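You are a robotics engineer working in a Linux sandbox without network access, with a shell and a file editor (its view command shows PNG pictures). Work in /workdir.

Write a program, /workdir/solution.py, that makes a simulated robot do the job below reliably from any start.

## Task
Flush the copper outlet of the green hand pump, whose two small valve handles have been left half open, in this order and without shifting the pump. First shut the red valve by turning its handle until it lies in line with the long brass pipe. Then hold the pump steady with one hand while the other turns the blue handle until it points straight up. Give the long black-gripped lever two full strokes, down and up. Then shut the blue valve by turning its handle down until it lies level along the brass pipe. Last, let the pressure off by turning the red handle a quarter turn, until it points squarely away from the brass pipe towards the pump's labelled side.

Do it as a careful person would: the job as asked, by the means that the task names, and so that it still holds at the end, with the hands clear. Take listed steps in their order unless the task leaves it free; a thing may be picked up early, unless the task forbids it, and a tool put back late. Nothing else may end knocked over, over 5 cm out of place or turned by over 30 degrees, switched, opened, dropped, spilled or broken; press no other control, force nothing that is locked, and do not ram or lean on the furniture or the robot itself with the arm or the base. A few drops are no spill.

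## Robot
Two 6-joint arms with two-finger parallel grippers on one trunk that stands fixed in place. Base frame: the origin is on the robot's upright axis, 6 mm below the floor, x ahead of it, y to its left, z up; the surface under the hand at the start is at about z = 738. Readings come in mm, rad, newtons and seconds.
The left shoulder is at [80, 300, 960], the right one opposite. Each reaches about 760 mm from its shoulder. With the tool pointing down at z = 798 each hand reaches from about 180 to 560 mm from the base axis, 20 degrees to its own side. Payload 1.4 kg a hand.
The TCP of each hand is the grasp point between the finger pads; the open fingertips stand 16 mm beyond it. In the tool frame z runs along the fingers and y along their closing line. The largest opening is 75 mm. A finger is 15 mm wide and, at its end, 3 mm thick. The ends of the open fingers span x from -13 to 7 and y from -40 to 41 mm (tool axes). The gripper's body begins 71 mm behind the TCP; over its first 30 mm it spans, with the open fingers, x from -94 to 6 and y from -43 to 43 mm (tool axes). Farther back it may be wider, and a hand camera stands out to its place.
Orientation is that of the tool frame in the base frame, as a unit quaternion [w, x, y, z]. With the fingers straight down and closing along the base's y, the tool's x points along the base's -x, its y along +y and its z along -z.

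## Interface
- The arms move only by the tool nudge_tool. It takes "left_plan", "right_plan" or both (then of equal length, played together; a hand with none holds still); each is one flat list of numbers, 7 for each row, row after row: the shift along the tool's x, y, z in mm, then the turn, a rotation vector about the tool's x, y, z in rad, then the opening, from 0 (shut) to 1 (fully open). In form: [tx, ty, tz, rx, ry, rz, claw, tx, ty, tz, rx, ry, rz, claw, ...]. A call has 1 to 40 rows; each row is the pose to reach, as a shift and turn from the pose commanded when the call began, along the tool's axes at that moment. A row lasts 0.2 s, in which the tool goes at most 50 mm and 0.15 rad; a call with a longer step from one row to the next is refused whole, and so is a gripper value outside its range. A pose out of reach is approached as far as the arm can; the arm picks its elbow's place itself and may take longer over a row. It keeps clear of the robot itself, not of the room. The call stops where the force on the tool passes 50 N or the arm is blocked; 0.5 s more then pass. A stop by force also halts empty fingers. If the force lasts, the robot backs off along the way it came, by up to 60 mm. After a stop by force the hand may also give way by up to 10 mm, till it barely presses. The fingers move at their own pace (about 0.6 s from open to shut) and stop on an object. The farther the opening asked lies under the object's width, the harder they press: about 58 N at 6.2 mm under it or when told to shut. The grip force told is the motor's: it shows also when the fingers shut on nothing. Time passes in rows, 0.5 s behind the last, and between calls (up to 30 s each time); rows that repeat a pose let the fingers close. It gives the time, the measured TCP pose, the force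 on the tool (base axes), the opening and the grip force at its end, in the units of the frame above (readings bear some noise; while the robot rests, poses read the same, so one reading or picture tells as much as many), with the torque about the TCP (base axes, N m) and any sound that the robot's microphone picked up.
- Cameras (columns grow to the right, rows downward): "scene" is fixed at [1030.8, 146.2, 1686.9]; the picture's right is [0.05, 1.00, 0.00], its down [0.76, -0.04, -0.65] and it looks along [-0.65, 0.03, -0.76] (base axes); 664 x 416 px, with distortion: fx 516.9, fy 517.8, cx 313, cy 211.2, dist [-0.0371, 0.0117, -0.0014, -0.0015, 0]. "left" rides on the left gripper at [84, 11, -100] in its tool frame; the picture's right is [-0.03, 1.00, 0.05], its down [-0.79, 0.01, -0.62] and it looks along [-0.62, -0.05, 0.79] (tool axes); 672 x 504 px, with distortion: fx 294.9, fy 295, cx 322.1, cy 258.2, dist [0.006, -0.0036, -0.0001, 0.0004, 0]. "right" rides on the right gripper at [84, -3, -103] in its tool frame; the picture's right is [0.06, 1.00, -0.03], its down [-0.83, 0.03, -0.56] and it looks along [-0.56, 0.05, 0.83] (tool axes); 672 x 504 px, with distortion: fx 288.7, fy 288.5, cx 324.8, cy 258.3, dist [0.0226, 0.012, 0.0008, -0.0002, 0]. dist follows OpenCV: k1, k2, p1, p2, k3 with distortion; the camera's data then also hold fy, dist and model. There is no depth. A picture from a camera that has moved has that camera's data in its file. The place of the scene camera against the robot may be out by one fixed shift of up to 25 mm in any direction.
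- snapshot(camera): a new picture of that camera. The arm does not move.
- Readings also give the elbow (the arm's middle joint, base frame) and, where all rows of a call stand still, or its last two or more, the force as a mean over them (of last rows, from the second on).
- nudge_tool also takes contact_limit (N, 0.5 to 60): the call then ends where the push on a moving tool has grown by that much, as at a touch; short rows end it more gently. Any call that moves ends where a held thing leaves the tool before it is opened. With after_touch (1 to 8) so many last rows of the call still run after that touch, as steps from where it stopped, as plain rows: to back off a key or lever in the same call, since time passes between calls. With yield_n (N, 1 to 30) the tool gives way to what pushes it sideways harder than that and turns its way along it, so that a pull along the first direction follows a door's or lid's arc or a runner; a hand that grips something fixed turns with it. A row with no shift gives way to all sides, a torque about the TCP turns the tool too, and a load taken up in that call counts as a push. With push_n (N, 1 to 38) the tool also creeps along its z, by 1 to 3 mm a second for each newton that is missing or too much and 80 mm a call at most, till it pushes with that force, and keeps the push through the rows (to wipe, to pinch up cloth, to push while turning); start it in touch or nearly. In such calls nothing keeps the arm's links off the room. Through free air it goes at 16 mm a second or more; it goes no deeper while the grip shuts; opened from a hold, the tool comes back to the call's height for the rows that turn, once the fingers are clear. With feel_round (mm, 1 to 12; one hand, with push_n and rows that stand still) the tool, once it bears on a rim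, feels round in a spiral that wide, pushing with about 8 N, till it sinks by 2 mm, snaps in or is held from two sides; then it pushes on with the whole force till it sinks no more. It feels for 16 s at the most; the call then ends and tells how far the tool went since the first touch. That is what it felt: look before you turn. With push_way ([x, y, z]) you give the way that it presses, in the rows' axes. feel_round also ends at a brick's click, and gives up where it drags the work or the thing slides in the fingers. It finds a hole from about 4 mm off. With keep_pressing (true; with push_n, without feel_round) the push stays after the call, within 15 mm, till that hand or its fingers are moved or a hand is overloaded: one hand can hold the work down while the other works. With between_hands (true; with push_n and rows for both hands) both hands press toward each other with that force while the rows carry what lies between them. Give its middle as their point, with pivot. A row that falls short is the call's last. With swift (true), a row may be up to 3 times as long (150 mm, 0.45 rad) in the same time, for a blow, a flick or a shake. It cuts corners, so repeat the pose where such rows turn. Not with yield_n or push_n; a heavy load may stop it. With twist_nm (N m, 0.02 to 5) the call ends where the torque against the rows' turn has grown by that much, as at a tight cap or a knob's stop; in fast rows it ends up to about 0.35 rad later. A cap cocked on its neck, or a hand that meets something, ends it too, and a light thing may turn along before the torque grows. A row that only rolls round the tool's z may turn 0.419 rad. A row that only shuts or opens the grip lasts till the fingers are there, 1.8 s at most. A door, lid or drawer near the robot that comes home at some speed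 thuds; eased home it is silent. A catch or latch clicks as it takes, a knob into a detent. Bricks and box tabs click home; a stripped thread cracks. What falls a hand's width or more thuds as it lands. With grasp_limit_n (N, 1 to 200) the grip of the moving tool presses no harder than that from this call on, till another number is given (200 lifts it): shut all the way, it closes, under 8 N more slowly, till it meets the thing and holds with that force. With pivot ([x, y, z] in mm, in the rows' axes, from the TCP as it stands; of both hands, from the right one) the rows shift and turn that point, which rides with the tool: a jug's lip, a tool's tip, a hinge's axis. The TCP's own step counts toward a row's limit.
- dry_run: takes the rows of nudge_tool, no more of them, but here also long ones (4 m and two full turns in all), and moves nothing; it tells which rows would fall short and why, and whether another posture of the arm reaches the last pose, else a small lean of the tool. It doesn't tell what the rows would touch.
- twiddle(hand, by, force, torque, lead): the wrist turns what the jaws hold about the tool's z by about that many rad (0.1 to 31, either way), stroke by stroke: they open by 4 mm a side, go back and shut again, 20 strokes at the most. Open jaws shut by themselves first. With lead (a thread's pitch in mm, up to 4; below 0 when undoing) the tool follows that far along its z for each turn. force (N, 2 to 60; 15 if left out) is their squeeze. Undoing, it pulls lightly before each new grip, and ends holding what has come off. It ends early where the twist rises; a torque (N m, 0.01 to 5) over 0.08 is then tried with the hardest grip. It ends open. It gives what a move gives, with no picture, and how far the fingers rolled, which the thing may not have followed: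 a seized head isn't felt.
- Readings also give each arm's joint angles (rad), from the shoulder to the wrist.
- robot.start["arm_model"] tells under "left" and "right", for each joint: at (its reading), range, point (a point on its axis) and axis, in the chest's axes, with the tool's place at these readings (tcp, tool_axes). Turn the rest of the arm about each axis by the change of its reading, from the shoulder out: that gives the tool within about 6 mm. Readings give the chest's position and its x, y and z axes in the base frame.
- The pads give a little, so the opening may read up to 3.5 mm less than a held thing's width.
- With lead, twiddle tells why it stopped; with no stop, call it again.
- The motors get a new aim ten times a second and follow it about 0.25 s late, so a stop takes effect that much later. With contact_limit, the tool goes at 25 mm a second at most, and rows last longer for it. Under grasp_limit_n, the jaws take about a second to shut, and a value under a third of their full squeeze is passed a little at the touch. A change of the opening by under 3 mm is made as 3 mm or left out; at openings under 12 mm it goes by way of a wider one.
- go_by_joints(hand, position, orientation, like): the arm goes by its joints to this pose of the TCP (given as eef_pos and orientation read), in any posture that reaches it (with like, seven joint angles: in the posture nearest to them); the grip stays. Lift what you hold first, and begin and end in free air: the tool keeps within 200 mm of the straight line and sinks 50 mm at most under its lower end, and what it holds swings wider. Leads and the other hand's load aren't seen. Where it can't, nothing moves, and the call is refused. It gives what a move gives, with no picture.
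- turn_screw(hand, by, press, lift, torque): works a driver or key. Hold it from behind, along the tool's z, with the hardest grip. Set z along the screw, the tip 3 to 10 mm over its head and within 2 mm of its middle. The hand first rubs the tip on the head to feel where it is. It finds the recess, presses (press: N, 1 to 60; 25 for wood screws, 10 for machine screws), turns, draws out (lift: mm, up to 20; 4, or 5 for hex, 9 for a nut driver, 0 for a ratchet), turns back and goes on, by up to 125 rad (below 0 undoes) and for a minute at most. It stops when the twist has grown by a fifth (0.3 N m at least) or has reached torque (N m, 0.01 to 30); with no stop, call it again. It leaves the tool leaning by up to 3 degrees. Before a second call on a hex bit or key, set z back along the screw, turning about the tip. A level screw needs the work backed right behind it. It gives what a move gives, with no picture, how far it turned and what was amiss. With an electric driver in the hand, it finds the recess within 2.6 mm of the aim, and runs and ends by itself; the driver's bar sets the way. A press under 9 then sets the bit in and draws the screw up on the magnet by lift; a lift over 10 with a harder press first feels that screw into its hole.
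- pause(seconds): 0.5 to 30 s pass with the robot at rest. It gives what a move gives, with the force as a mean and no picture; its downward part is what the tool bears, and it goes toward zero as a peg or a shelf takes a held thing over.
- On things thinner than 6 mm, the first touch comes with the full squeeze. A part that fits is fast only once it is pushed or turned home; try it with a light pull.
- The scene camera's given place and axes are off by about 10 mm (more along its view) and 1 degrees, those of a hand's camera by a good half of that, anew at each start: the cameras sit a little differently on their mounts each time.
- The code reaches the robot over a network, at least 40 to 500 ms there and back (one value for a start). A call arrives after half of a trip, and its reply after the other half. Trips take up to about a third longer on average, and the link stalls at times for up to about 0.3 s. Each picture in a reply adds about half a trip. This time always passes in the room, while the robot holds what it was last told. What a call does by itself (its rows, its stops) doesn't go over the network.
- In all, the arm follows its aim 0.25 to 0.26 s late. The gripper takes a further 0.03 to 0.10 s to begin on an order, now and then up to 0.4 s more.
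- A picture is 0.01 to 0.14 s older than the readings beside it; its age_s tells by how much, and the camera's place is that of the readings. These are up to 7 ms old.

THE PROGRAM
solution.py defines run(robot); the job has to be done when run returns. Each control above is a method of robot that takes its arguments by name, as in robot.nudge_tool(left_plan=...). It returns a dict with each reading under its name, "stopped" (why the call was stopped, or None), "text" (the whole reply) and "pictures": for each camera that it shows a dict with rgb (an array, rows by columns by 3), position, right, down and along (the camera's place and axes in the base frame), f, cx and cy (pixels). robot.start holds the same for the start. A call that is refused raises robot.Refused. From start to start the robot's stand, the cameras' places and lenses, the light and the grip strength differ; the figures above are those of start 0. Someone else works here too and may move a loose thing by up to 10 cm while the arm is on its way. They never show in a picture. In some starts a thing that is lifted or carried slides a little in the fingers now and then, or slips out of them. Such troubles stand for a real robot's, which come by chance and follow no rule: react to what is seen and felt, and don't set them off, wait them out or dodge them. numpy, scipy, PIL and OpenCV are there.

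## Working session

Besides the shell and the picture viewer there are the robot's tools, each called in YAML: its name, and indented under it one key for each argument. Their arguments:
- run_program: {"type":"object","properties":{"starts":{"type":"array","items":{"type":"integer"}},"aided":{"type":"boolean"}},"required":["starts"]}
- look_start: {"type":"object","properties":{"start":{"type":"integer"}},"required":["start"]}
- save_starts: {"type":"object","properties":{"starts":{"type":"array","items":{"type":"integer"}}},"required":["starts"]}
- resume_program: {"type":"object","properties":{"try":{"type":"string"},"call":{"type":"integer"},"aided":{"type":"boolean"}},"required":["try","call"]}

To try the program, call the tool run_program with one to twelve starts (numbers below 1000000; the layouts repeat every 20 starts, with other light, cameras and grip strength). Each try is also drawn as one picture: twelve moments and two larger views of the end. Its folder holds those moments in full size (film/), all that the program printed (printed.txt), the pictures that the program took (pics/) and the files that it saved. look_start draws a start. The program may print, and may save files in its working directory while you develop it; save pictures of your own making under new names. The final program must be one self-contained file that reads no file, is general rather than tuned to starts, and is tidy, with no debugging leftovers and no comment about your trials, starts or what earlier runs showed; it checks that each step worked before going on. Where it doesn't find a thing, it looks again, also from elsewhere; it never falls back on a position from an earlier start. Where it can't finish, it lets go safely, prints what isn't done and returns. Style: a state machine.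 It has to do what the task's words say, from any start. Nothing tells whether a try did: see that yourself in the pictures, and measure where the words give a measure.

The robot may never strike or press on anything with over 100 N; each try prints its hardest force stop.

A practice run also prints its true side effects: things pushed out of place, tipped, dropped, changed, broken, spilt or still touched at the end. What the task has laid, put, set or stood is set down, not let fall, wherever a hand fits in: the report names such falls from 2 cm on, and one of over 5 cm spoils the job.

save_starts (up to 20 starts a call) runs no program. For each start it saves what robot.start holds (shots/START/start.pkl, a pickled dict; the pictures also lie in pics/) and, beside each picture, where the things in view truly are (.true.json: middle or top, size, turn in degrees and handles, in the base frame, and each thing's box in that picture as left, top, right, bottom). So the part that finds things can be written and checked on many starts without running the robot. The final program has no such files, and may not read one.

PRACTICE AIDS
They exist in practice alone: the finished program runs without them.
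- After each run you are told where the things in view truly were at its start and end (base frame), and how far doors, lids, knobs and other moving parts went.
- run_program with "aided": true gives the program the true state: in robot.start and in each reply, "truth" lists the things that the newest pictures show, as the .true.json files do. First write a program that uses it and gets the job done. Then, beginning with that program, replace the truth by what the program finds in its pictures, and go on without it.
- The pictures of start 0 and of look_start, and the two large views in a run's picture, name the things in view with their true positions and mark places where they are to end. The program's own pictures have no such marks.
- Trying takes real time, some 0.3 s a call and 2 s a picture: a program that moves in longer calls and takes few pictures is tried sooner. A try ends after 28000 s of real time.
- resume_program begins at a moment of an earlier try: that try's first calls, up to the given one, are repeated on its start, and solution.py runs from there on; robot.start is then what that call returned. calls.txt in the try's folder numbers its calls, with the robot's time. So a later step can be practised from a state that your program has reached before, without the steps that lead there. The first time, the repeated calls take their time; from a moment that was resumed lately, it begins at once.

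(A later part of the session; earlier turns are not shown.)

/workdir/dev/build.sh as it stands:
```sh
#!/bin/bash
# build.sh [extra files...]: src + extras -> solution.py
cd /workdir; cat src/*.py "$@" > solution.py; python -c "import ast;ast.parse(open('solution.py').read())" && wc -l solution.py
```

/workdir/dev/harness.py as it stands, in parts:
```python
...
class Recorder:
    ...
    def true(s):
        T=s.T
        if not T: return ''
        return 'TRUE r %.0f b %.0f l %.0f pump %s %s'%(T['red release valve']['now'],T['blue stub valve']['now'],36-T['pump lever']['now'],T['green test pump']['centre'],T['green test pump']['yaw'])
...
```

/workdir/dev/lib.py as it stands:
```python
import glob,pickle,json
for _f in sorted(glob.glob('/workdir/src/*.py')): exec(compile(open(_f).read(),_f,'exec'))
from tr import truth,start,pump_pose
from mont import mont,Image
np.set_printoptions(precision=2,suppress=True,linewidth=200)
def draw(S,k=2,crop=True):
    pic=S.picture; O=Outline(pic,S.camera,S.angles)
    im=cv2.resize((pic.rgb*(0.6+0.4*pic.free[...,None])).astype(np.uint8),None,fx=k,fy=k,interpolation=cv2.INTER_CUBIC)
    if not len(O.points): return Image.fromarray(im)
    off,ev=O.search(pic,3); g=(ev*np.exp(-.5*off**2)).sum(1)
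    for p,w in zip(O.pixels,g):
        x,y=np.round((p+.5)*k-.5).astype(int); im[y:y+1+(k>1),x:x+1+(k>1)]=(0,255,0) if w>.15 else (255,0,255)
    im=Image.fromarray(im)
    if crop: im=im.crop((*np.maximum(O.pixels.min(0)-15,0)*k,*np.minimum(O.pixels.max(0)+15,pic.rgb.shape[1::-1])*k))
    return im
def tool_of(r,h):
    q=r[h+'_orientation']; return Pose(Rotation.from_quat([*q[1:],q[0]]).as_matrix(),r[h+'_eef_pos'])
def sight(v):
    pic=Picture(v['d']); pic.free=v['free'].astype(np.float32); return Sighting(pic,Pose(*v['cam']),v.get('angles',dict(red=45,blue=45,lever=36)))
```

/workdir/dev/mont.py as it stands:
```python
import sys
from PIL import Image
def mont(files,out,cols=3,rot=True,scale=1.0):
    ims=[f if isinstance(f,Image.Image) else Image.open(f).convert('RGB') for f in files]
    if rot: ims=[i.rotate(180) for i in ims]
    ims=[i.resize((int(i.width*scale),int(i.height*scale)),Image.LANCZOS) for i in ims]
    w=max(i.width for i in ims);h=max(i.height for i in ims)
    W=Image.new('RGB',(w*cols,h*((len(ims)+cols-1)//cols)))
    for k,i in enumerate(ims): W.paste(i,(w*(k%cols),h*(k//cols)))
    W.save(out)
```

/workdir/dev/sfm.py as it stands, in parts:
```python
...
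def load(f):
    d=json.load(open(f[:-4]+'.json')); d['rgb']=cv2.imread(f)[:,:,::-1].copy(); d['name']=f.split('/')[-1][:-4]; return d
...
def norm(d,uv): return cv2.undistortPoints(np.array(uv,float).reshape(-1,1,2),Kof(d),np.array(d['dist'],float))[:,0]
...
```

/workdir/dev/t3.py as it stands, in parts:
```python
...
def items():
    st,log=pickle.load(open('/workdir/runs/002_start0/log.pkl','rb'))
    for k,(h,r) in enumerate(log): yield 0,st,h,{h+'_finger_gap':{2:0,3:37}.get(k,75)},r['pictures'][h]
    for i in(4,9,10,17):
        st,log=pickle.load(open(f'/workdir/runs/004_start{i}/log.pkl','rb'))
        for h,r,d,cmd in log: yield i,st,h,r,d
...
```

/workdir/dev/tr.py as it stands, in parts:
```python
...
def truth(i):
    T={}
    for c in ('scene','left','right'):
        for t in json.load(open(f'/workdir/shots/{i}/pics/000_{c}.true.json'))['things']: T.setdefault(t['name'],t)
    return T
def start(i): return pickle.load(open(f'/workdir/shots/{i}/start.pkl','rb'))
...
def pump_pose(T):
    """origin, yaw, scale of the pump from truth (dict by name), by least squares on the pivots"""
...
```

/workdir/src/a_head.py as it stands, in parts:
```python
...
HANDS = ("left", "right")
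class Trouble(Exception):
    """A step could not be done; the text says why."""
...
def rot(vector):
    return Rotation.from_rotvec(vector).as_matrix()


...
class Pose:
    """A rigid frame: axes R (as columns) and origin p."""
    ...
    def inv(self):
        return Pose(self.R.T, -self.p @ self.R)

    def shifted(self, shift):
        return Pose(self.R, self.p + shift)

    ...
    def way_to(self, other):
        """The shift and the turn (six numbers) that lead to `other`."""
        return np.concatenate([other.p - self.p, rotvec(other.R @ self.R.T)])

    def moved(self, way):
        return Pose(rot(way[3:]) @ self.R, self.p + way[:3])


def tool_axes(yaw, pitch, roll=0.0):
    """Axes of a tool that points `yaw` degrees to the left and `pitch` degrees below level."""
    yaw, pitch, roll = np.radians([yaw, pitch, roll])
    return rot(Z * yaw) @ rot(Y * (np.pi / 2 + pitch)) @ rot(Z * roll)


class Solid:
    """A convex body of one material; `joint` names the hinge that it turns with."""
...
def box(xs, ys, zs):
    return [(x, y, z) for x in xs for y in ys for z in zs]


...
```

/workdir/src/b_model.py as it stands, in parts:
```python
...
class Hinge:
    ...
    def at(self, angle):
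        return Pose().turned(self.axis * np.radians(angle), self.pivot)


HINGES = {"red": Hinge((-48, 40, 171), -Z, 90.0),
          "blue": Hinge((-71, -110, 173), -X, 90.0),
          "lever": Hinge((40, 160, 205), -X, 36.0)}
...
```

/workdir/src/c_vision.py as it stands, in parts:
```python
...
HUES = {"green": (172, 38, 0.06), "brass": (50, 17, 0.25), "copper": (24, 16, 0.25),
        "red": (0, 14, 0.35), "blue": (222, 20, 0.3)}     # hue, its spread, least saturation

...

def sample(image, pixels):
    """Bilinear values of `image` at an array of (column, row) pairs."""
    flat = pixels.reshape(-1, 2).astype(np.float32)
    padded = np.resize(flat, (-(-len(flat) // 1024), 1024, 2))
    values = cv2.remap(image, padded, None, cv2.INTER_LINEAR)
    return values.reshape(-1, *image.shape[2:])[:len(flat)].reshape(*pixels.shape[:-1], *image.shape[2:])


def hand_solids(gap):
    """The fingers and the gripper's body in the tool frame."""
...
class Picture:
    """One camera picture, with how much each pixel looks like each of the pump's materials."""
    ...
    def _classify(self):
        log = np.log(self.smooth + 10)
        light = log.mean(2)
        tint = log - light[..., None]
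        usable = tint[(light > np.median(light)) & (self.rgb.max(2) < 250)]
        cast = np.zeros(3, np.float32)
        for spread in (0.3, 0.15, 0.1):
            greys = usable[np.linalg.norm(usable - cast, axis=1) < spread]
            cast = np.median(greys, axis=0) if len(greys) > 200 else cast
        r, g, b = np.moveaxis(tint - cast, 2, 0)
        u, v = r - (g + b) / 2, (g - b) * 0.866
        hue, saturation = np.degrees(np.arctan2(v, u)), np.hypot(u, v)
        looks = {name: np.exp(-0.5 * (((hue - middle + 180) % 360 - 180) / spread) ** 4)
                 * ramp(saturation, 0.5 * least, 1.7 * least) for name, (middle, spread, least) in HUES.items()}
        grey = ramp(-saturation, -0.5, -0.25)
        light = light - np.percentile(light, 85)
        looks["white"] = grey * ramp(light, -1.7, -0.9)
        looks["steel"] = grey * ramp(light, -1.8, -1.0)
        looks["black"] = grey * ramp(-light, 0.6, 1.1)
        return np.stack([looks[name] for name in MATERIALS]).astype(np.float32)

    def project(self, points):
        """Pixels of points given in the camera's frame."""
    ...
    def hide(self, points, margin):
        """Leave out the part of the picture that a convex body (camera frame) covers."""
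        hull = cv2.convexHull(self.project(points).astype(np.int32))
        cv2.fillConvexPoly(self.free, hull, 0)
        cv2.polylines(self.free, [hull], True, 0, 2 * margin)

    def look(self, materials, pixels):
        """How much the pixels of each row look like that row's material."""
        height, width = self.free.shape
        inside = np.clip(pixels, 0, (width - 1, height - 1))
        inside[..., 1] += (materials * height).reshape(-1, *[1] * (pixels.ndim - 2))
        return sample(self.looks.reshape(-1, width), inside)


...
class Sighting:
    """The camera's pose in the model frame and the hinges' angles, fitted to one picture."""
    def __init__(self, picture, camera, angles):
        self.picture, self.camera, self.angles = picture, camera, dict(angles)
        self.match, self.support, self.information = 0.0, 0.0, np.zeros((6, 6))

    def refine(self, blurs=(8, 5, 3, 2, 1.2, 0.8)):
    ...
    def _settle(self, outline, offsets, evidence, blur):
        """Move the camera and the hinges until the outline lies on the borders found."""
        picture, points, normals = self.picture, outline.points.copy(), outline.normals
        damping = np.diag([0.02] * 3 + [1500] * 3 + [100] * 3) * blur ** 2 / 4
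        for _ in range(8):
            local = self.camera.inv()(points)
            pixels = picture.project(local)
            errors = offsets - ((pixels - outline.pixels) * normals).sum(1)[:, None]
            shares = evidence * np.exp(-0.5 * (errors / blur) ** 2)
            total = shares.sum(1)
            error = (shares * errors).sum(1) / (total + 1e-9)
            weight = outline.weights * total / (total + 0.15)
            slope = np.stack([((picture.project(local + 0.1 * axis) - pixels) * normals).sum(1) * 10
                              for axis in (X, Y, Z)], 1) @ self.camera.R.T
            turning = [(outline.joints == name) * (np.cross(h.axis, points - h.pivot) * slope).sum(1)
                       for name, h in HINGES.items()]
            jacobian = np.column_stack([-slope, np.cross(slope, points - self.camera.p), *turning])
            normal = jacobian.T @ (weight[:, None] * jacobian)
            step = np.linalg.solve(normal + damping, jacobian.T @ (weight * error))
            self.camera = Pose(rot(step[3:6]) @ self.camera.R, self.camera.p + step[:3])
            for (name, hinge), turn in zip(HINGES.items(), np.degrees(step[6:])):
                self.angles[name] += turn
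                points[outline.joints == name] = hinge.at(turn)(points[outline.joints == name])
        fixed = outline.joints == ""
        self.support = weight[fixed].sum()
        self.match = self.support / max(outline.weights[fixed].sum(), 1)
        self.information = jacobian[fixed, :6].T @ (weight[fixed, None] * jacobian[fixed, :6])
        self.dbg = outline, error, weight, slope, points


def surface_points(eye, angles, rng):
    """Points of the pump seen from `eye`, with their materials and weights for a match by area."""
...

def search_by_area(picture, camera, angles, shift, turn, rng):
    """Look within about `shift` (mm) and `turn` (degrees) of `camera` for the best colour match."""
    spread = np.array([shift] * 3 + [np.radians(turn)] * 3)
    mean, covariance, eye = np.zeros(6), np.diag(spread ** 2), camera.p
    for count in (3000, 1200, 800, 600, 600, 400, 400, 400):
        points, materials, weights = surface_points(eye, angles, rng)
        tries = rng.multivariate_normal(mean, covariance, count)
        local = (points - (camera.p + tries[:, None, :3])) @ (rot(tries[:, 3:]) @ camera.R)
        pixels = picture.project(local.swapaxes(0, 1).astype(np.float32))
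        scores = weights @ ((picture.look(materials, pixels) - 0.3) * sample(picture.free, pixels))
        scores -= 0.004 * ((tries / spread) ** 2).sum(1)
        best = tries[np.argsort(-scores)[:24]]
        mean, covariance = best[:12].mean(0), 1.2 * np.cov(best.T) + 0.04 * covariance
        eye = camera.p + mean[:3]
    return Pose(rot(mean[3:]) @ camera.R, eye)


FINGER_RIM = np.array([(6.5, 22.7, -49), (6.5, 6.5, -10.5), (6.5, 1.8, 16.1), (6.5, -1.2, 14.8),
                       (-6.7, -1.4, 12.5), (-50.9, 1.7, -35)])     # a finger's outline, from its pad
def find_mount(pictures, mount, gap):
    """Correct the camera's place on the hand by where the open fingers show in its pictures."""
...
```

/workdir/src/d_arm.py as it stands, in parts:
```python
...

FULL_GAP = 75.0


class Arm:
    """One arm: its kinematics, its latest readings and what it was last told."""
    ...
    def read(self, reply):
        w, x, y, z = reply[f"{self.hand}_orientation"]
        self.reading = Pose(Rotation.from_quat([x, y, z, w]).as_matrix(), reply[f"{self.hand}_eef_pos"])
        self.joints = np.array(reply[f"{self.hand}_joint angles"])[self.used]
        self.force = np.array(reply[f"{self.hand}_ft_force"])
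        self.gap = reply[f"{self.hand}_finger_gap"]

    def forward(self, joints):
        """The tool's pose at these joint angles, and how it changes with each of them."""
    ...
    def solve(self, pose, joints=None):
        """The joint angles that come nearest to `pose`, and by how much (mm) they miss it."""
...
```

View /workdir/pics/z.png

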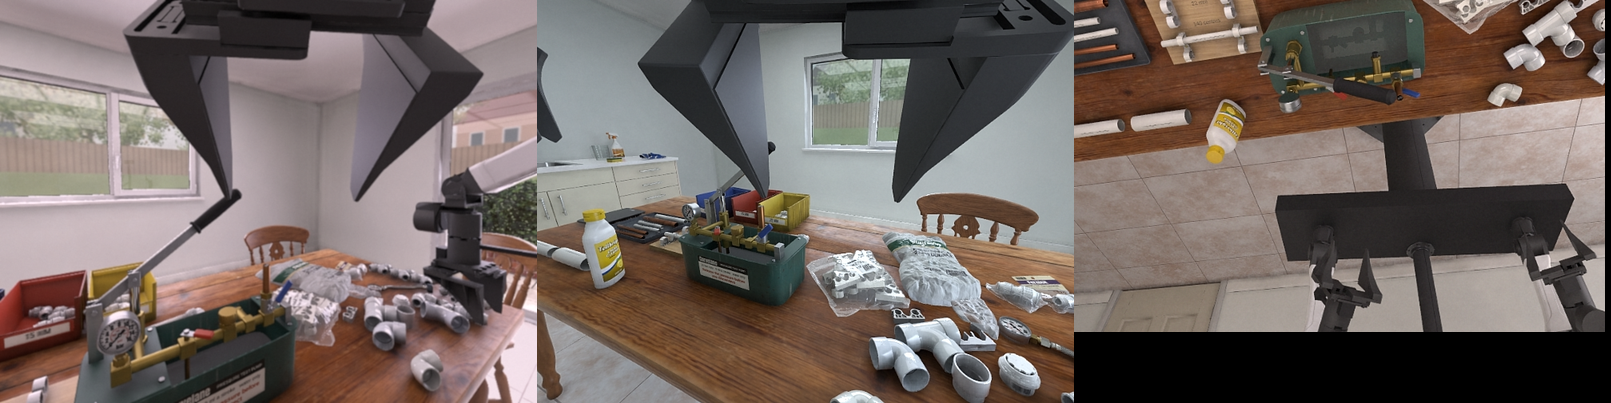

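```bash
cd /workdir/dev && python -c "
from lib import *
o=pickle.load(open('../runs/005_start0/out.pkl','rb')); st,log=pickle.load(open('../runs/005_start0/log.pkl','rb'))
L=[c for n,k,c in log if n=='nudge_tool']; a=Arm('left',st); E=[];T=[]
for (h,R,p,R2,p2,q,q2,f,t,e,s),c in list(zip(o,L))[6:]:
    J=a.forward(q2)[1]; tau=J.T@np.r_[f/1000,c['left_torque']]; E.append(q2-q); T.append(tau)
E=np.array(E);T=np.array(T)
for j in range(6):
    k=np.polyfit(E[:,j],T[:,j],1); print(j,k,np.corrcoef(E[:,j],T[:,j])[0,1],T[:,j].std(),E[:,j].std())
print(L[10]['text'])
print(np.c_[E*1000,T][:25])
"

```

```text
0 [47.46  0.04] 0.49847591507484706 0.3078322912764885 0.003233419915883943
1 [-17.23   0.05] -0.21136706004485278 0.6585725175436088 0.008077057006868307
2 [119.56  -0.33] 0.592415266296065 1.3840455485908125 0.006857852486008654
3 [-10.16   0.12] -0.07269185304640292 0.9552992651200596 0.006834964213882672
4 [-11.51  -0.  ] -0.5046583620773434 0.10032898604761599 0.004397443647427036
5 [12.92  0.02] 0.8385376815151668 0.06546289720003677 0.00424770263230366
time: 16.5
left_eef_pos: [525.4, 199.9, 1021.1]
left_orientation: [0.378, 0.122, 0.916, -0.05]
left_ft_force: [-5.6, 0.8, -2.2]
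left_torque: [0.03, 0.03, 0.0]
left_finger_gap: 75.1
left_grasp_force: 0.0
left_joint angles: [0.201, 0.253, 0.0, 1.531, 0.578, 1.527, -0.045]
left_elbow: [144.0, 283.1, 1215.9]
right_eef_pos: [331.7, -212.6, 1125.0]
right_orientation: [0.363, -0.217, 0.901, 0.091]
right_ft_force: [0.4, -1.5, -1.7]
right_torque: [-0.01, 0.0, -0.01]
right_finger_gap: 75.1
right_grasp_force: 0.1
right_joint angles: [0.237, -0.344, 0.0, 1.656, 1.075, 1.401, -0.168]
right_elbow: [-7.0, -316.1, 1209.0]
left joints allow a turn about the tool's z of: [2.094, -2.094]
chest position: [-0.1, 0.0, 959.9]
chest axes: [[1.0, 0.0, 0.0], [0.0, 1.0, 0.0], [0.0, 0.0, 1.0]]
[[  7.93 -11.4   12.51  11.89  -2.32  -3.63   0.19   1.09   2.37   1.64  -0.07   0.02]
 [  6.98  -8.07   6.03  12.    -1.58  -2.89   0.1    0.68   1.96   1.43  -0.01  -0.  ]
 [  5.01  -7.75   3.64  10.04  -0.85  -2.15  -0.04   0.74   1.76   1.24   0.03  -0.03]
 [  4.03  -4.45  -0.66  10.02  -0.13  -1.43   0.12   0.74   1.63   1.1   -0.01   0.04]
 [  2.05  -7.18   4.12   7.93   0.58  -0.71   0.19   0.7    1.99   1.48  -0.05   0.02]
 [  4.04  -6.71   0.97   4.55   1.99   0.7    0.2    0.97   2.65   1.9   -0.03   0.08]
 [  3.05   1.07  -7.     5.77   1.29  -0.     0.24  -0.05  -0.17  -0.12  -0.08   0.02]
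 [  0.05   6.82  -6.88   1.93   0.58  -0.71  -0.28  -1.17  -2.91  -2.03   0.09  -0.07]
 [ -0.97  12.55  -2.66   1.02  -0.13  -1.43   0.38  -0.72  -1.8   -1.24  -0.13   0.03]
 [  0.01  15.25  -7.36   3.04  -0.85  -2.15  -0.08  -0.45  -1.76  -1.35   0.01  -0.01]
 [ -2.07   9.6   -1.49   4.89  -2.32  -3.63   0.3   -0.44  -1.35  -0.98  -0.12   0.01]
 [ -3.19   8.87  -1.29   5.48  -3.82  -5.13   0.15  -0.74  -1.47  -0.92  -0.07  -0.05]
 [ -5.38  12.17  -4.06   4.04  -5.37  -6.69  -0.49  -0.44  -2.19  -1.66   0.16  -0.1 ]
 [ -1.07 -13.4    8.51  -0.11  -2.32  -3.63  -0.47   0.07   0.63   0.51   0.13  -0.03]
 [  3.03 -11.88   8.66  -1.94   1.28  -0.01  -0.29  -0.38  -0.7   -0.41   0.09  -0.03]
 [  4.14 -10.4    6.86  -1.8    4.89   3.61   0.29  -0.31  -0.05   0.08  -0.08   0.05]
 [  2.26  -8.96   3.13  -1.68   6.51   3.24  -0.41   0.05   0.51   0.42   0.17   0.01]
 [  2.4   -7.57   1.45  -1.59   5.13   3.88   0.43  -0.3    0.32   0.41  -0.15   0.13]
 [  2.69  -4.9    0.26  -1.51   5.39   4.18   0.23  -0.02  -0.07  -0.05  -0.07   0.06]
 [  0.54  -6.21  -0.17  -1.54   3.76   0.53   0.29  -0.08   0.21   0.21  -0.07   0.05]
 [ -2.6   -7.57   1.45  -1.59   0.13  -3.12  -0.29  -0.25   0.04   0.14   0.11  -0.03]
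 [ -2.74  -8.96   5.13  -1.68  -3.49  -5.76  -0.2    0.1   -0.04  -0.07   0.06  -0.06]
 [ -2.86 -10.4    4.86  -1.8   -5.11  -7.39  -0.24   1.07   2.19   1.41   0.05  -0.07]
 [ -1.07  -7.4    5.51  -2.11  -4.32  -5.63  -0.12   0.6    1.38   0.95   0.03  -0.06]
 [ -2.24  -9.58   5.38  -0.54  -5.51  -5.83  -0.19   0.09   0.6    0.51   0.06  -0.08]]
```

```bash
cd /workdir/dev && python -c "
from lib import *
np.set_printoptions(precision=0)
for i in range(20):
    T=truth(i); o,a,s=pump_pose(T); R=rot(Z*a); st=start(i); print(i,o,round(np.degrees(a)),round(s,2),np.array(st['left_eef_pos']),np.array(st['right_eef_pos']))
    for n,t in T.items():
        if 'size' in t and 'pump' not in n and 'blank' not in n:
            c=(np.array(t['centre'])-o)@R; top=t['foot_top_z'][1]-o[2]
            if top>70 and c[0]<60 and abs(c[1])<520: print('      ',n,c[:2],'base',t['centre'][:2],t['size'][:2],round(top))
"

```

```text
0 [634. 200. 737.] 6 0.96 [393. 302. 890.] [ 398. -301.  884.]
       cream cleaner [-162.  333.] base [440.0, 515.0] [77.0, 44.0] 199
1 [658.  31. 793.] 1 1.03 [398. 303. 885.] [ 302. -300.  884.]
       furniture polish can [-182. -291.] base [482.0, -263.0] [59.0, 59.0] 201
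       lid [-182. -291.] base [482.0, -263.0] [59.0, 59.0] 223
2 [658. 123. 716.] 3 0.94 [397. 300. 885.] [ 394. -301.  884.]
       lid [-170.  336.] base [469.0, 449.0] [37.0, 37.0] 237
       cleaner bottle [-170.  336.] base [469.0, 449.0] [94.0, 58.0] 233
       thick bleach bottle [-153. -310.] base [523.0, -195.0] [83.0, 66.0] 248
3 [669. 161. 714.] 5 0.95 [397. 298. 885.] [ 396. -300.  884.]
       lid [-127.  314.] base [514.0, 462.0] [37.0, 37.0] 238
       cleaner bottle [-127.  314.] base [514.0, 462.0] [94.0, 58.0] 234
       furniture polish can [-132. -314.] base [567.0, -164.0] [54.0, 54.0] 184
4 [624.  -2. 789.] -3 1.04 [398. 304. 885.] [ 397. -299.  885.]
5 [639.  26. 791.] -6 1.04 [397. 301. 885.] [ 396. -300.  884.]
6 [664. 106. 734.] 2 0.97 [306. 300. 884.] [ 394. -297.  884.]
       thick bleach bottle [-162.  264.] base [491.0, 363.0] [85.0, 67.0] 254
       lid [-162.  264.] base [491.0, 363.0] [34.0, 34.0] 258
7 [654.  77. 729.] -2 0.95 [399. 301. 885.] [ 396. -301.  884.]
8 [688.  52. 740.] -5 0.96 [398. 300. 886.] [ 307. -300.  884.]
       cream cleaner [-144.  260.] base [568.0, 324.0] [77.0, 44.0] 198
       lid [-164. -303.] base [497.0, -235.0] [55.0, 55.0] 208
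       furniture polish can [-164. -303.] base [497.0, -235.0] [55.0, 55.0] 188
9 [687.  52. 696.] -4 0.92 [397. 303. 885.] [ 398. -299.  884.]
10 [586.  83. 826.] 5 1.08 [300. 246. 885.] [ 306. -299.  884.]
       thick bleach bottle [-175.  336.] base [382.0, 402.0] [94.0, 75.0] 283
       furniture polish can [-108. -352.] base [510.0, -278.0] [61.0, 61.0] 210
       lid [-108. -352.] base [510.0, -278.0] [61.0, 61.0] 232
11 [636.  35. 813.] -3 1.08 [397. 298. 885.] [ 394. -300.  885.]
12 [634.  20. 798.] -4 1.04 [396. 302. 886.] [ 399. -300.  885.]
       thick bleach bottle [-83. 388.] base [576.0, 412.0] [91.0, 73.0] 274
13 [669.  50. 719.] -6 0.95 [307. 303. 885.] [ 397. -300.  884.]
       washing-up liquid [-211.  272.] base [488.0, 342.0] [74.0, 47.0] 213
14 [654. 163. 803.] 3 1.05 [398. 303. 885.] [ 398. -299.  884.]
       cleaner bottle [-146.  320.] base [493.0, 475.0] [105.0, 65.0] 261
       lid [-146.  320.] base [493.0, 475.0] [42.0, 42.0] 265
15 [611. 183. 708.] 5 0.92 [398. 299. 886.] [ 398. -300.  884.]
       lid [-146.  252.] base [443.0, 421.0] [33.0, 33.0] 246
       thick bleach bottle [-146.  252.] base [443.0, 421.0] [81.0, 65.0] 243
16 [613.  60. 810.] -3 1.07 [303. 298. 892.] [ 394. -299.  885.]
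       washing-up liquid [-140.  317.] base [487.0, 383.0] [83.0, 54.0] 241
17 [639.  36. 803.] -3 1.06 [399. 298. 885.] [ 397. -300.  884.]
18 [673.  45. 731.] -6 0.95 [398. 299. 886.] [ 396. -301.  884.]
19 [684. 203. 714.] 3 0.93 [395. 299. 888.] [ 398. -301.  884.]
       measuring jug [-162.  322.] base [507.0, 517.0] [161.0, 111.0] 135
```

```bash
cd /workdir && python - <<'EOF'
p='/workdir/src/c_vision.py'; s=open(p).read()
a=s.index('def search_by_area'); b=s.index('FINGER_RIM =')
s=s[:a]+'''def search_by_area(picture, camera, doubt, angles, rng):
    """The camera pose that matches the picture's colours best; `doubt` is the covariance of `camera`."""
    mean, covariance, eye = np.zeros(6), doubt, camera.p
    for count in (8000, 2500, 1200, 800, 600, 600, 400, 400, 400):
        points, materials, weights = surface_points(eye, angles, rng)
        tries = rng.multivariate_normal(mean, covariance, count)
        local = (points - (camera.p + tries[:, None, :3])) @ (rot(tries[:, 3:]) @ camera.R)
        pixels = picture.project(local.swapaxes(0, 1).astype(np.float32))
        scores = weights @ ((picture.look(materials, pixels) - 0.3) * sample(picture.free, pixels))
        scores -= 0.004 * (tries @ np.linalg.inv(doubt) * tries).sum(1)
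        best = tries[np.argsort(-scores)[:24]]
        mean, covariance = best[:12].mean(0), 1.2 * np.cov(best.T) + 0.04 * covariance
        eye = camera.p + mean[:3]
    return camera.moved(mean)


'''+s[b:]
s=s.replace("        self.dbg = outline, error, weight, slope, points\n","")
s=s.replace("self.camera = Pose(rot(step[3:6]) @ self.camera.R, self.camera.p + step[:3])","self.camera = self.camera.moved(step[:6])")
open(p,'w').write(s)
EOF
cat > src/e_belief.py <<'EOF'


class Belief:
    """A Kalman filter over the pump's place, turn and size and the errors in the joint readings.

    Each joint has a lasting error and a passing one that changes as the arm moves. Poses "on the
    pump" are in the model's axes, in real millimetres.
    """

    LASTING = np.radians([1.0, 1.2, 1.2, 2.5, 2.5, 2.5])
    PASSING = np.radians([0.2, 0.3, 0.3, 0.5, 0.5, 0.5])
    PLACES = {"left": 5, "right": 17}

    def __init__(self):
        self.state = np.concatenate([AHEAD, [0, 1], np.zeros(24)])
        spread = np.concatenate([[130, 180, 90, 0.2, 0.06], *[self.LASTING, self.PASSING] * 2])
        self.covariance = np.diag(spread ** 2)

    @property
    def pump(self):
        return Pose(rot(Z * self.state[3]), self.state[:3])

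    @property
    def scale(self):
        return self.state[4]

    def _slip(self, arm, joints):
        """Where the tool truly is, seen from where it is read to be."""
        errors = self.state[self.PLACES[arm.hand]:][:12].reshape(2, 6).sum(0)
        return arm.forward(joints)[0].inv() @ arm.forward(joints + errors)[0]

    def tool(self, arm):
        """The tool's true pose on the pump."""
        return self.pump.inv() @ arm.reading @ self._slip(arm, arm.joints)

    def reading_for(self, arm, goal):
        """What the arm has to read for its tool to be truly at `goal` on the pump."""
        goal = self.pump @ goal
        return goal @ self._slip(arm, arm.solve(goal, arm.joints)[0]).inv()

    def arm_moved(self, hand, travel):
        kept, passing = 0.95 * np.exp(-travel / 0.5), self.PLACES[hand] + np.arange(6, 12)
        self.state[passing] *= kept
        self.covariance[passing] *= kept
        self.covariance[:, passing] *= kept
        self.covariance[passing, passing] += (1 - kept ** 2) * self.PASSING ** 2

    def pump_moved(self, shift, turn):
        self.covariance[[0, 1, 3], [0, 1, 3]] += np.square([shift, shift, turn])

    def _camera(self, arm, mount):
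        camera = self.tool(arm) @ mount
        return Pose(camera.R, camera.p / self.scale)

    def _slopes(self, arm, mount):
        state, camera, columns = self.state, self._camera(arm, mount), []
        for change in 1e-4 * np.eye(len(state)):
            self.state = state + change
            columns.append(camera.way_to(self._camera(arm, mount)) / 1e-4)
        self.state = state
        return camera, np.transpose(columns)

    def expect(self, arm, mount):
        """Where the arm's camera should be in the model frame, and the covariance of that."""
        camera, slopes = self._slopes(arm, mount)
        return camera, slopes @ self.covariance @ slopes.T

    def learn(self, arm, mount, sighting):
        before = self.state
        for _ in range(3):
            camera, slopes = self._slopes(arm, mount)
            gain = self.covariance @ slopes.T @ np.linalg.inv(slopes @ self.covariance @ slopes.T + sighting.doubt)
            self.state = before + gain @ (camera.way_to(sighting.camera) + slopes @ (self.state - before))
        self.covariance -= gain @ slopes @ self.covariance
        self.covariance = (self.covariance + self.covariance.T) / 2
EOF
python - <<'EOF'
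p='/workdir/src/c_vision.py'; s=open(p).read()
s=s.replace("self.match, self.support, self.information = 0.0, 0.0, np.zeros((6, 6))","self.match, self.support, self.doubt = 0.0, 0.0, None")
s=s.replace("""        self.information = jacobian[fixed, :6].T @ (weight[fixed, None] * jacobian[fixed, :6])
""","""        information = jacobian[fixed, :6].T @ (weight[fixed, None] * jacobian[fixed, :6]) + damping[:6, :6]
        self.doubt = 9 * np.linalg.inv(information) + spread(0.6, 0.15)
""")
s=s.replace('''def sample(image''','''def spread(shift, turn):
    """The covariance of a pose that is unsure by `shift` mm and `turn` degrees."""
    return np.diag(np.repeat([shift, np.radians(turn)], 3) ** 2)


def sample(image''',1)
s=s.replace("""        for spread in (0.3, 0.15, 0.1):
            greys = usable[np.linalg.norm(usable - cast, axis=1) < spread]""","""        for width in (0.3, 0.15, 0.1):
            greys = usable[np.linalg.norm(usable - cast, axis=1) < width]""")
s=s.replace("- 180) / spread) ** 4)","- 180) / width) ** 4)").replace("(middle, spread, least)","(middle, width, least)").replace("hue, its spread,","hue, its width,")
open(p,'w').write(s)
p='/workdir/src/e_belief.py'; s=open(p).read()
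s=s.replace("        spread = np.concatenate","        unsure = np.concatenate").replace("np.diag(spread ** 2)","np.diag(unsure ** 2)")
open(p,'w').write(s)
p='/workdir/src/d_arm.py'; s=open(p).read()
s=s.replace("FULL_GAP = 75.0\n","FULL_GAP = 75.0\nAHEAD = np.array([600.0, 0.0, 750.0])       # the middle of the space that both arms reach\n")
open(p,'w').write(s)
EOF
cat > dev/t5.py <<'EOF'
from lib import *
import time
st,log=pickle.load(open('../runs/005_start0/log.pkl','rb'))
A={h:Arm(h,st) for h in HANDS}; print(pump_pose(truth(0))); rng=np.random.default_rng(0); ims=[]
B=Belief()
for n,k,c in log:
    if n=='nudge_tool': [a.read(c) for a in A.values()]
    if n=='snapshot' and k['camera']!='scene':
        h=k['camera']; pic=Picture(c['pictures'][h]); p0=Picture(st['pictures'][h]); m,sc=find_mount([p0,pic],tool_of(st,h).inv()@p0.pose,75)
        for b in hand_solids(75): pic.hide(m.inv()(b.corners),8)
        cam,D=Belief().expect(A[h],m); ang=dict(red=45,blue=45,lever=36)
        for t in range(4):
            t0=time.time(); S=Sighting(pic,search_by_area(pic,cam,D+spread(8,1),ang,rng),ang).refine(); print(h,S.match,S.support,S.camera.p,S.angles,time.time()-t0)
        B.learn(A[h],m,S); print(B.state[:5],np.sqrt(np.diag(B.covariance))[:5]); ims.append(draw(S))
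mont(ims,'/workdir/pics/z.png',2)
d=[]
for i in range(20):
    st=start(i)
    for h in HANDS:
        p0=Picture(st['pictures'][h]); m0=tool_of(st,h).inv()@p0.pose; m,sc=find_mount([p0],m0,75); d.append(m.p-m0.p)
print(np.mean(d,0),np.std(d,0))
EOF
cd dev && python t5.py; nproc
```

```text
(array([633.86, 199.96, 737.5 ]), np.float64(0.09821441713594185), 0.9642401021711366)
left 0.6135102209089126 361.0312912901015 [-432.61  125.76  409.74] {'red': np.float64(44.43868522458932), 'blue': np.float64(44.92001906344817), 'lever': np.float64(35.95686899794025)} 0.8924078941345215
left 0.6143019125007347 361.1797377828109 [-432.64  125.81  409.65] {'red': np.float64(44.484524004587485), 'blue': np.float64(44.89609652053699), 'lever': np.float64(35.95945684732301)} 0.909113883972168
left 0.6128241723661304 360.6390753169239 [-432.6   125.79  409.74] {'red': np.float64(44.45864114964105), 'blue': np.float64(44.937651023546906), 'lever': np.float64(35.96153691660811)} 1.0411944389343262
left 0.6129104359217816 360.67220684518963 [-432.64  125.8   409.68] {'red': np.float64(44.47612932966219), 'blue': np.float64(44.893209884199244), 'lever': np.float64(35.96023577445115)} 0.8612937927246094
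[662.46 181.88 730.9    0.06   0.99] [26.13 21.38 23.82  0.05  0.06]
right 0.6203063492750104 265.40150752694865 [-474.92 -443.73  413.58] {'red': np.float64(43.28912514649729), 'blue': np.float64(43.54461419004582), 'lever': np.float64(35.830859871694585)} 0.9630436897277832
right 0.6198288812053818 265.1938793820294 [-474.89 -443.79  413.59] {'red': np.float64(43.26042981181141), 'blue': np.float64(43.52476900556072), 'lever': np.float64(35.82797613559109)} 1.064030408859253
right 0.6207251007875494 265.3786417877141 [-474.86 -443.8   413.62] {'red': np.float64(43.25224609027672), 'blue': np.float64(43.5384825348521), 'lever': np.float64(35.82866340275082)} 0.8971149921417236
right 0.6207716422744222 265.4150376055554 [-474.96 -443.77  413.66] {'red': np.float64(43.33937889899371), 'blue': np.float64(43.54088363225183), 'lever': np.float64(35.83208001554007)} 1.0506160259246826
[649.32 187.68 741.65   0.06   0.96] [7.62 9.66 6.93 0.02 0.01]
[-1.35 -0.1   2.95] [4.48 3.33 5.98]
2
```

```bash
cd /workdir && cat > src/f_rig.py <<'EOF'


class Rig:
    """The robot, moved and read in poses on the pump."""

    def __init__(self, robot):
        self.robot, self.belief, self.rng = robot, Belief(), np.random.default_rng(0)
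        self.left, self.right = (Arm(hand, robot.start) for hand in HANDS)
        self.angles = {"red": 45.0, "blue": 45.0, "lever": HINGES["lever"].travel}
        self.mounts = {}

    def send(self, arm, commands, opening=None, speed=25, **options):
        """Command straight moves through poses in the base frame, at `speed` mm a row."""
        arm.opening = arm.opening if opening is None else opening
        poses = []
        for first, second in zip([arm.command, *commands], commands):
            way = first.way_to(second)
            count = int(max(np.linalg.norm(way[:3]), 250 * np.linalg.norm(way[3:])) / speed) + 1
            poses += [first.moved(way * (k + 1) / count) for k in range(count)]
        for first in range(0, len(poses), 40):
            part, joints = poses[first:first + 40], arm.joints
            rows = [[*Pose().way_to(arm.command.inv() @ pose), arm.opening / FULL_GAP] for pose in part]
            reply = self.robot.nudge_tool(**{f"{arm.hand}_plan": np.ravel(rows).tolist()}, **options)
            self.left.read(reply)
            self.right.read(reply)
            self.belief.arm_moved(arm.hand, np.abs(arm.joints - joints).max())
            arm.command = arm.reading if reply["stopped"] else part[-1]
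            if reply["stopped"]:
                raise Trouble(f"the {arm.hand} arm was stopped: {reply['stopped']}")

    def go(self, arm, *goals, **options):
        self.send(arm, [self.belief.reading_for(arm, goal) for goal in goals], **options)

    def picture(self, arm):
        """A new picture of the arm's camera, without the hand's own part of it."""
        picture = Picture(self.robot.snapshot(camera=arm.hand)["pictures"][arm.hand])
        if arm.hand not in self.mounts:
            pictures = [picture, Picture(self.robot.start["pictures"][arm.hand])]
            self.mounts[arm.hand] = find_mount(pictures, arm.reading.inv() @ picture.pose, arm.gap)[0]
        for solid in hand_solids(arm.gap):
            picture.hide(self.mounts[arm.hand].inv()(solid.corners), 8)
        return picture

    def look(self, arm):
        picture, mount = self.picture(arm), self.mounts[arm.hand]
        camera, doubt = self.belief.expect(arm, mount)
        sighting = Sighting(picture, camera, self.angles).refine()
        if sighting.match < 0.5:
            sighting = Sighting(picture, search_by_area(picture, camera, doubt + spread(8, 1), self.angles, self.rng), self.angles).refine()
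        before = self.belief.tool(arm)
        if sighting.match > 0.45 and sighting.support > 180:
            self.belief.learn(arm, mount, sighting)
        print("look", arm.hand, "%.2f %.0f" % (sighting.match, sighting.support), "tool moved", self.belief.tool(arm).p - before.p, np.array(list(sighting.angles.values())), "scale %.3f" % self.belief.scale)
        return sighting

    def viewpoint(self, target, distance, yaw, pitch):
        """The tool pose from which the camera sees `target` clear of the fingers."""
        R = tool_axes(yaw, pitch)
        return Pose(R, np.multiply(target, self.belief.scale) - R @ (distance * np.array([-0.37, 0, 0.93]) + (84, 0, -100)))
EOF
cat > dev/exp2.py <<'EOF'


SHUT_FINGERS = Solid(box((-8, 6.5), (-2, 2), (16,)) + box((-32, 6.5), (-6, 6), (-10.5,)) + box((-51, 6.5), (-9, 9), (-29,)), "hand").edges[:, 0]

def touch(name, angle, way, R, radius, depth, s, gap=0):
    hinge = HINGES[name]; into = hinge.axis * np.sign(hinge.axis @ R[:, 2])
    along = hinge.at(angle).R @ -Y; push = way * np.cross(hinge.axis, along)
    P = SHUT_FINGERS @ R.T; deep = P @ into - (P @ into).max() + depth
    cut = P[np.abs(deep) < 2.7]
    return Pose(R, s * hinge.pivot + into * (depth - (P @ into).max()) + along * (s * radius - (cut @ along).mean()) - push * (6 * s + gap + (cut @ push).max()))

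def survey(rig):
    L,Rr=rig.left,rig.right
    for a,sd in((L,1),(Rr,-1)):
        rig.send(a,[a.command.shifted([0,0,50]),Pose(a.command.R,[290,a.command.p[1],960]),Pose(tool_axes(0,70),[280,280*sd,1060]),Pose(tool_axes(-25*sd,50),[300,210*sd,1120])])
    for a in(L,Rr): rig.look(a)

def run(robot):
    rig=Rig(robot); L,Rr=rig.left,rig.right; B=rig.belief
    survey(rig)
    for d in (330,230): rig.go(L,rig.viewpoint((-50,0,150),d,-15,52)); rig.look(L)
    def show(a,tag,G):
        T=B.tool(a); print(tag,'tool-goal',T.p-G.p,'read-cmd',a.reading.p-a.command.p,np.degrees(a.command.way_to(a.reading)[3:]),'F',a.force,REC.true())
    R=tool_axes(-18,48); s=B.scale
    G=touch('red',45,-1,R,35,20,s,10)
    rig.go(L,G.shifted([-25,10,45]),speed=12); rig.look(L)
    rig.go(L,G.shifted([-25,10,45]),opening=0,grasp_limit_n=15)
    rig.go(L,G,speed=8); show(L,'pre',G)
    for a in (45,35,25,15,5,0):
        G=touch('red',a,-1,R,35,20,s); rig.go(L,G,speed=5); show(L,a,G)
    for d in (4,8,12,16,22,30):
        rig.go(L,G.shifted(X*d),speed=5); show(L,d,G)
    rig.angles['red']=REC.T['red release valve']['now']; rig.look(L)
    rig.go(L,G.shifted(-X*10),G.shifted([-25,0,45]),speed=10); show(L,'off',G)
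    rig.go(L,rig.viewpoint((-50,0,150),230,-15,52),opening=75); rig.look(L)
    rig.go(L,rig.viewpoint((-50,100,150),350,-15,50))
    for d in (350,230): rig.go(Rr,rig.viewpoint((-60,-110,160),d,25,42)); rig.look(Rr)
    Rb=lambda a:HINGES['blue'].at(a-90).R@tool_axes(15,25)
    G=touch('blue',45,1,Rb(45),50,11,s,10)
    rig.go(Rr,G.shifted([-40,-10,20]),speed=15); rig.look(Rr)
    rig.go(Rr,G.shifted([-40,-10,20]),opening=0,grasp_limit_n=15)
    rig.go(Rr,G,speed=8); show(Rr,'pre',G)
    for a in (45,52,60,68,76,84,90):
        G=touch('blue',a,1,Rb(a),50,11,s); rig.go(Rr,G,speed=5); show(Rr,a,G)
    for d in (4,8,12,16,22,30):
        rig.go(Rr,G.shifted(Y*d),speed=5); show(Rr,d,G)
    rig.angles['blue']=REC.T['blue stub valve']['now']; rig.look(Rr)
    rig.go(Rr,G.shifted(-Y*10),G.shifted([-45,-10,25]),speed=10); show(Rr,'off',G)
    rig.go(Rr,rig.viewpoint((-60,-110,160),230,25,42),opening=75); rig.look(Rr)
EOF
dev/build.sh dev/exp2.py dev/harness.py
```

```text
704 solution.py
```

run_program:
  starts: [0]
  aided: true

```text
start 0: the program ran to its end; ended at 85 s after 54 calls; force stops 0; side effects: none; picture: runs/006_start0/film.png
truly, at the start (base frame, mm): red release valve middle [568.0, 215.0, 902.0], turned to 45.0 degrees (shut 0.0, open 90.0); green test pump middle [634.0, 200.0, 858.0], turned -85.0 degrees; blue stub valve middle [579.0, 65.0, 927.0], turned to 45.0 degrees (shut 0.0, open 90.0); pump lever middle [672.0, 199.0, 1050.0], turned to -0.0 degrees (shut 0.0, open 36.0); narrow waste elbow middle [461.0, -205.0, 758.0], turned -25.0 degrees; cream cleaner flip lid middle [440.0, 515.0, 940.0], turned to -0.0 degrees (shut 0.0, open 150.0); wide waste elbow middle [565.0, -234.0, 761.0], turned -54.0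 degrees; cream cleaner middle [440.0, 515.0, 837.0], turned 37.0 degrees; waste pipe adaptor middle [592.0, -339.0, 760.0], turned -85.0 degrees; swept waste bend middle [540.0, -436.0, 761.0], turned -136.0 degrees; brass blanking cap middle [590.0, 166.0, 906.0], turned -85.0 degrees; pump piston middle [662.0, 304.0, 931.0], slid to 0.0 (shut 0.0, open 39.0); swept waste tee middle [632.0, -286.0, 761.0], turned -50.0 degrees; large push-fit coupler collet middle [476.0, -531.0, 756.0], slid to -0.0 (shut 0.0, open 1.0); large push-fit coupler collar middle [491.0, -526.0, 756.0], turned to -0.0 degrees (shut 0.0, open 90.0); large push-fit coupler middle [509.0, -519.0, 756.0], turned 18.0 degrees
truly, at the end (base frame, mm): red release valve middle [572.0, 212.0, 902.0], turned to 44.5 degrees (shut 0.0, open 90.0); green test pump middle [638.0, 199.0, 858.0], turned -83.0 degrees; blue stub valve middle [587.0, 63.0, 927.0], turned to 45.1 degrees (shut 0.0, open 90.0); pump lever middle [677.0, 200.0, 1050.0], turned to -0.0 degrees (shut 0.0, open 36.0); brass blanking cap middle [596.0, 165.0, 906.0], turned -83.0 degrees; pump gauge needle middle [566.0, 314.0, 935.0], turned to 0.0 degrees (shut 0.0, open 270.0); cream cleaner flip lid middle [440.0, 515.0, 940.0], turned to -0.0 degrees (shut 0.0, open 150.0); pump piston middle [663.0, 305.0, 931.0], slid to 0.0 (shut 0.0, open 39.0); cream cleaner middle [440.0, 515.0, 837.0], turned 37.0 degrees; narrow waste elbow middle [461.0, -205.0, 758.0], turned -25.0 degrees; small clip jaw middle [622.0, 440.0, 774.0], turned to -5.0 degrees (shut -5.0, open 20.0); front right small clip lid middle [631.0, 441.0, 780.0], turned to -0.0 degrees (shut 0.0, open 150.0); clear pipe clip bag middle [760.0, -84.0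, 768.0], turned -85.0 degrees; wide waste elbow middle [565.0, -234.0, 761.0], turned -54.0 degrees; back right small clip lid middle [668.0, 445.0, 780.0], turned to -0.0 degrees (shut 0.0, open 150.0); small clip jaw middle [686.0, -208.0, 745.0], turned to -5.0 degrees (shut -5.0, open 20.0)
truly, parts that move: red release valve turns from 0 (shut) to 90 (open) degrees: 45 at the start, 44.5 to 45 on the way, 44.5 at the end; blue stub valve turns from 0 (shut) to 90 (open) degrees: 45 at the start, 45 to 45.1 on the way, 45.1 at the end; pump lever turns from 0 (shut) to 36 (open) degrees: -0 at the start, -0 to -0 on the way, -0 at the end; cream cleaner flip lid turns from 0 (shut) to 150 (open) degrees: -0 at the start, -0 to -0 on the way, -0 at the end; pump piston slides from 0 (shut) to 39 (open) mm: 0 at the start, 0 to 0 on the way, 0 at the end; large push-fit coupler collet slides from 0 (shut) to 1 (open) mm: -0 at the start, -0 to -0 on the way, -0 at the end; large push-fit coupler collar turns from 0 (shut) to 90 (open) degrees: -0 at the start, -0 to -0 on the way, -0 at the end; large push-fit coupler collar turns from 0 (shut) to 90 (open) degrees: -0 at the start, -0 to -0 on the way, -0 at the end
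ale 0.968
look right 0.60 278 tool moved [-1.3 -0.3 -1.6] [44.1 44.3 36.5] scale 0.966
pre tool-goal [-12.    2.6  14.1] read-cmd [-12.4   1.5  13.9] [ 1.2 -0.9  3.4] F [-23.8 -15.2   4.8] TRUE r 44 b 45 l 36 pump [634.0, 200.0, 858.0] -84.0
45 tool-goal [-11.7  -1.1  10. ] read-cmd [-11.6  -2.2   9.9] [ 1.4 -0.8  3.6] F [-20.6 -17.8   4.2] TRUE r 44 b 45 l 36 pump [635.0, 199.0, 858.0] -84.0
52 tool-goal [-7.4 -4.   7.5] read-cmd [-7.  -4.6  7.4] [1.9 0.6 2.3] F [-18.6 -15.9   5.1] TRUE r 44 b 45 l 36 pump [638.0, 199.0, 858.0] -83.0
60 tool-goal [-7.4 -6.7  4.1] read-cmd [-6.5 -7.   3.9] [0.6 1.2 0.9] F [-17.9 -15.    6. ] TRUE r 44 b 45 l 36 pump [638.0, 199.0, 858.0] -83.0
68 tool-goal [ -9.2  -3.8 -11.2] read-cmd [ -8.2  -4.  -11.5] [-1.2  2.7  0.5] F [-9.3 -6.8  0.9] TRUE r 44 b 45 l 36 pump [638.0, 199.0, 858.0] -83.0
76 tool-goal [ -9.3  -5.4 -15.3] read-cmd [ -8.1  -5.5 -15.6] [-1.6  3.   0.4] F [-7.7 -6.1 -1. ] TRUE r 44 b 45 l 36 pump [638.0, 199.0, 858.0] -83.0
84 tool-goal [ -9.5  -8.7 -16.3] read-cmd [ -7.9  -8.8 -16.8] [-2.2  3.4  0. ] F [-3.6 -3.6 -1. ] TRUE r 44 b 45 l 36 pump [638.0, 199.0, 858.0] -83.0
90 tool-goal [ -9.8 -10.1 -18.7] read-cmd [ -8.1 -10.2 -19.2] [-2.5  3.6 -0.3] F [-7.4 -6.9 -1.6] TRUE r 44 b 45 l 36 pump [638.0, 199.0, 858.0] -83.0
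4 tool-goal [ -9.9  -8.4 -19.9] read-cmd [ -7.9 -12.4 -20.4] [-2.8  3.7 -0.4] F [-1.6 -1.7 -0.3] TRUE r 44 b 45 l 36 pump [638.0, 199.0, 858.0] -83.0
8 tool-goal [ -9.8  -6.  -22.4] read-cmd [ -7.7 -14.  -23. ] [-3.   3.7 -0.5] F [-5.  -6.9 -2.8] TRUE r 44 b 45 l 36 pump [638.0, 199.0, 858.0] -83.0
12 tool-goal [ -9.2  -5.1 -23. ] read-cmd [ -6.7 -17.  -23.6] [-3.6  3.6 -1.2] F [-7.2 -8.6 -1.7] TRUE r 44 b 45 l 36 pump [638.0, 199.0, 858.0] -83.0
16 tool-goal [ -9.2  -4.5 -22.9] read-cmd [ -6.4 -20.4 -23.6] [-4.1  3.6 -1.5] F [-7.5 -8.9 -1.2] TRUE r 44 b 45 l 36 pump [638.0, 199.0, 858.0] -83.0
22 tool-goal [ -8.7  -3.2 -23.6] read-cmd [ -5.4 -24.9 -24.5] [-5.   3.9 -2.3] F [-9.7 -9.8  0.3] TRUE r 44 b 45 l 36 pump [638.0, 199.0, 858.0] -83.0
30 tool-goal [ -8.7  -2.7 -23.5] read-cmd [ -4.7 -32.4 -24.6] [-6.3  4.1 -3.2] F [ -8.4 -11.1  -0.7] TRUE r 44 b 45 l 36 pump [638.0, 199.0, 858.0] -83.0
look right 0.59 440 tool moved [-4.4 -2.6  0.1] [43.9 44.  35.2] scale 0.968
off tool-goal [-42.  -10.3  20.5] read-cmd [ 2.9 -0.4 -5.1] [-0.6  0.2  0.4] F [ 7.8  6.  -0.4] TRUE r 44 b 45 l 36 pump [638.0, 199.0, 858.0] -83.0
look right 0.59 516 tool moved [-4.   4.4  0.6] [43.6 44.4 35.8] scale 0.969
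```

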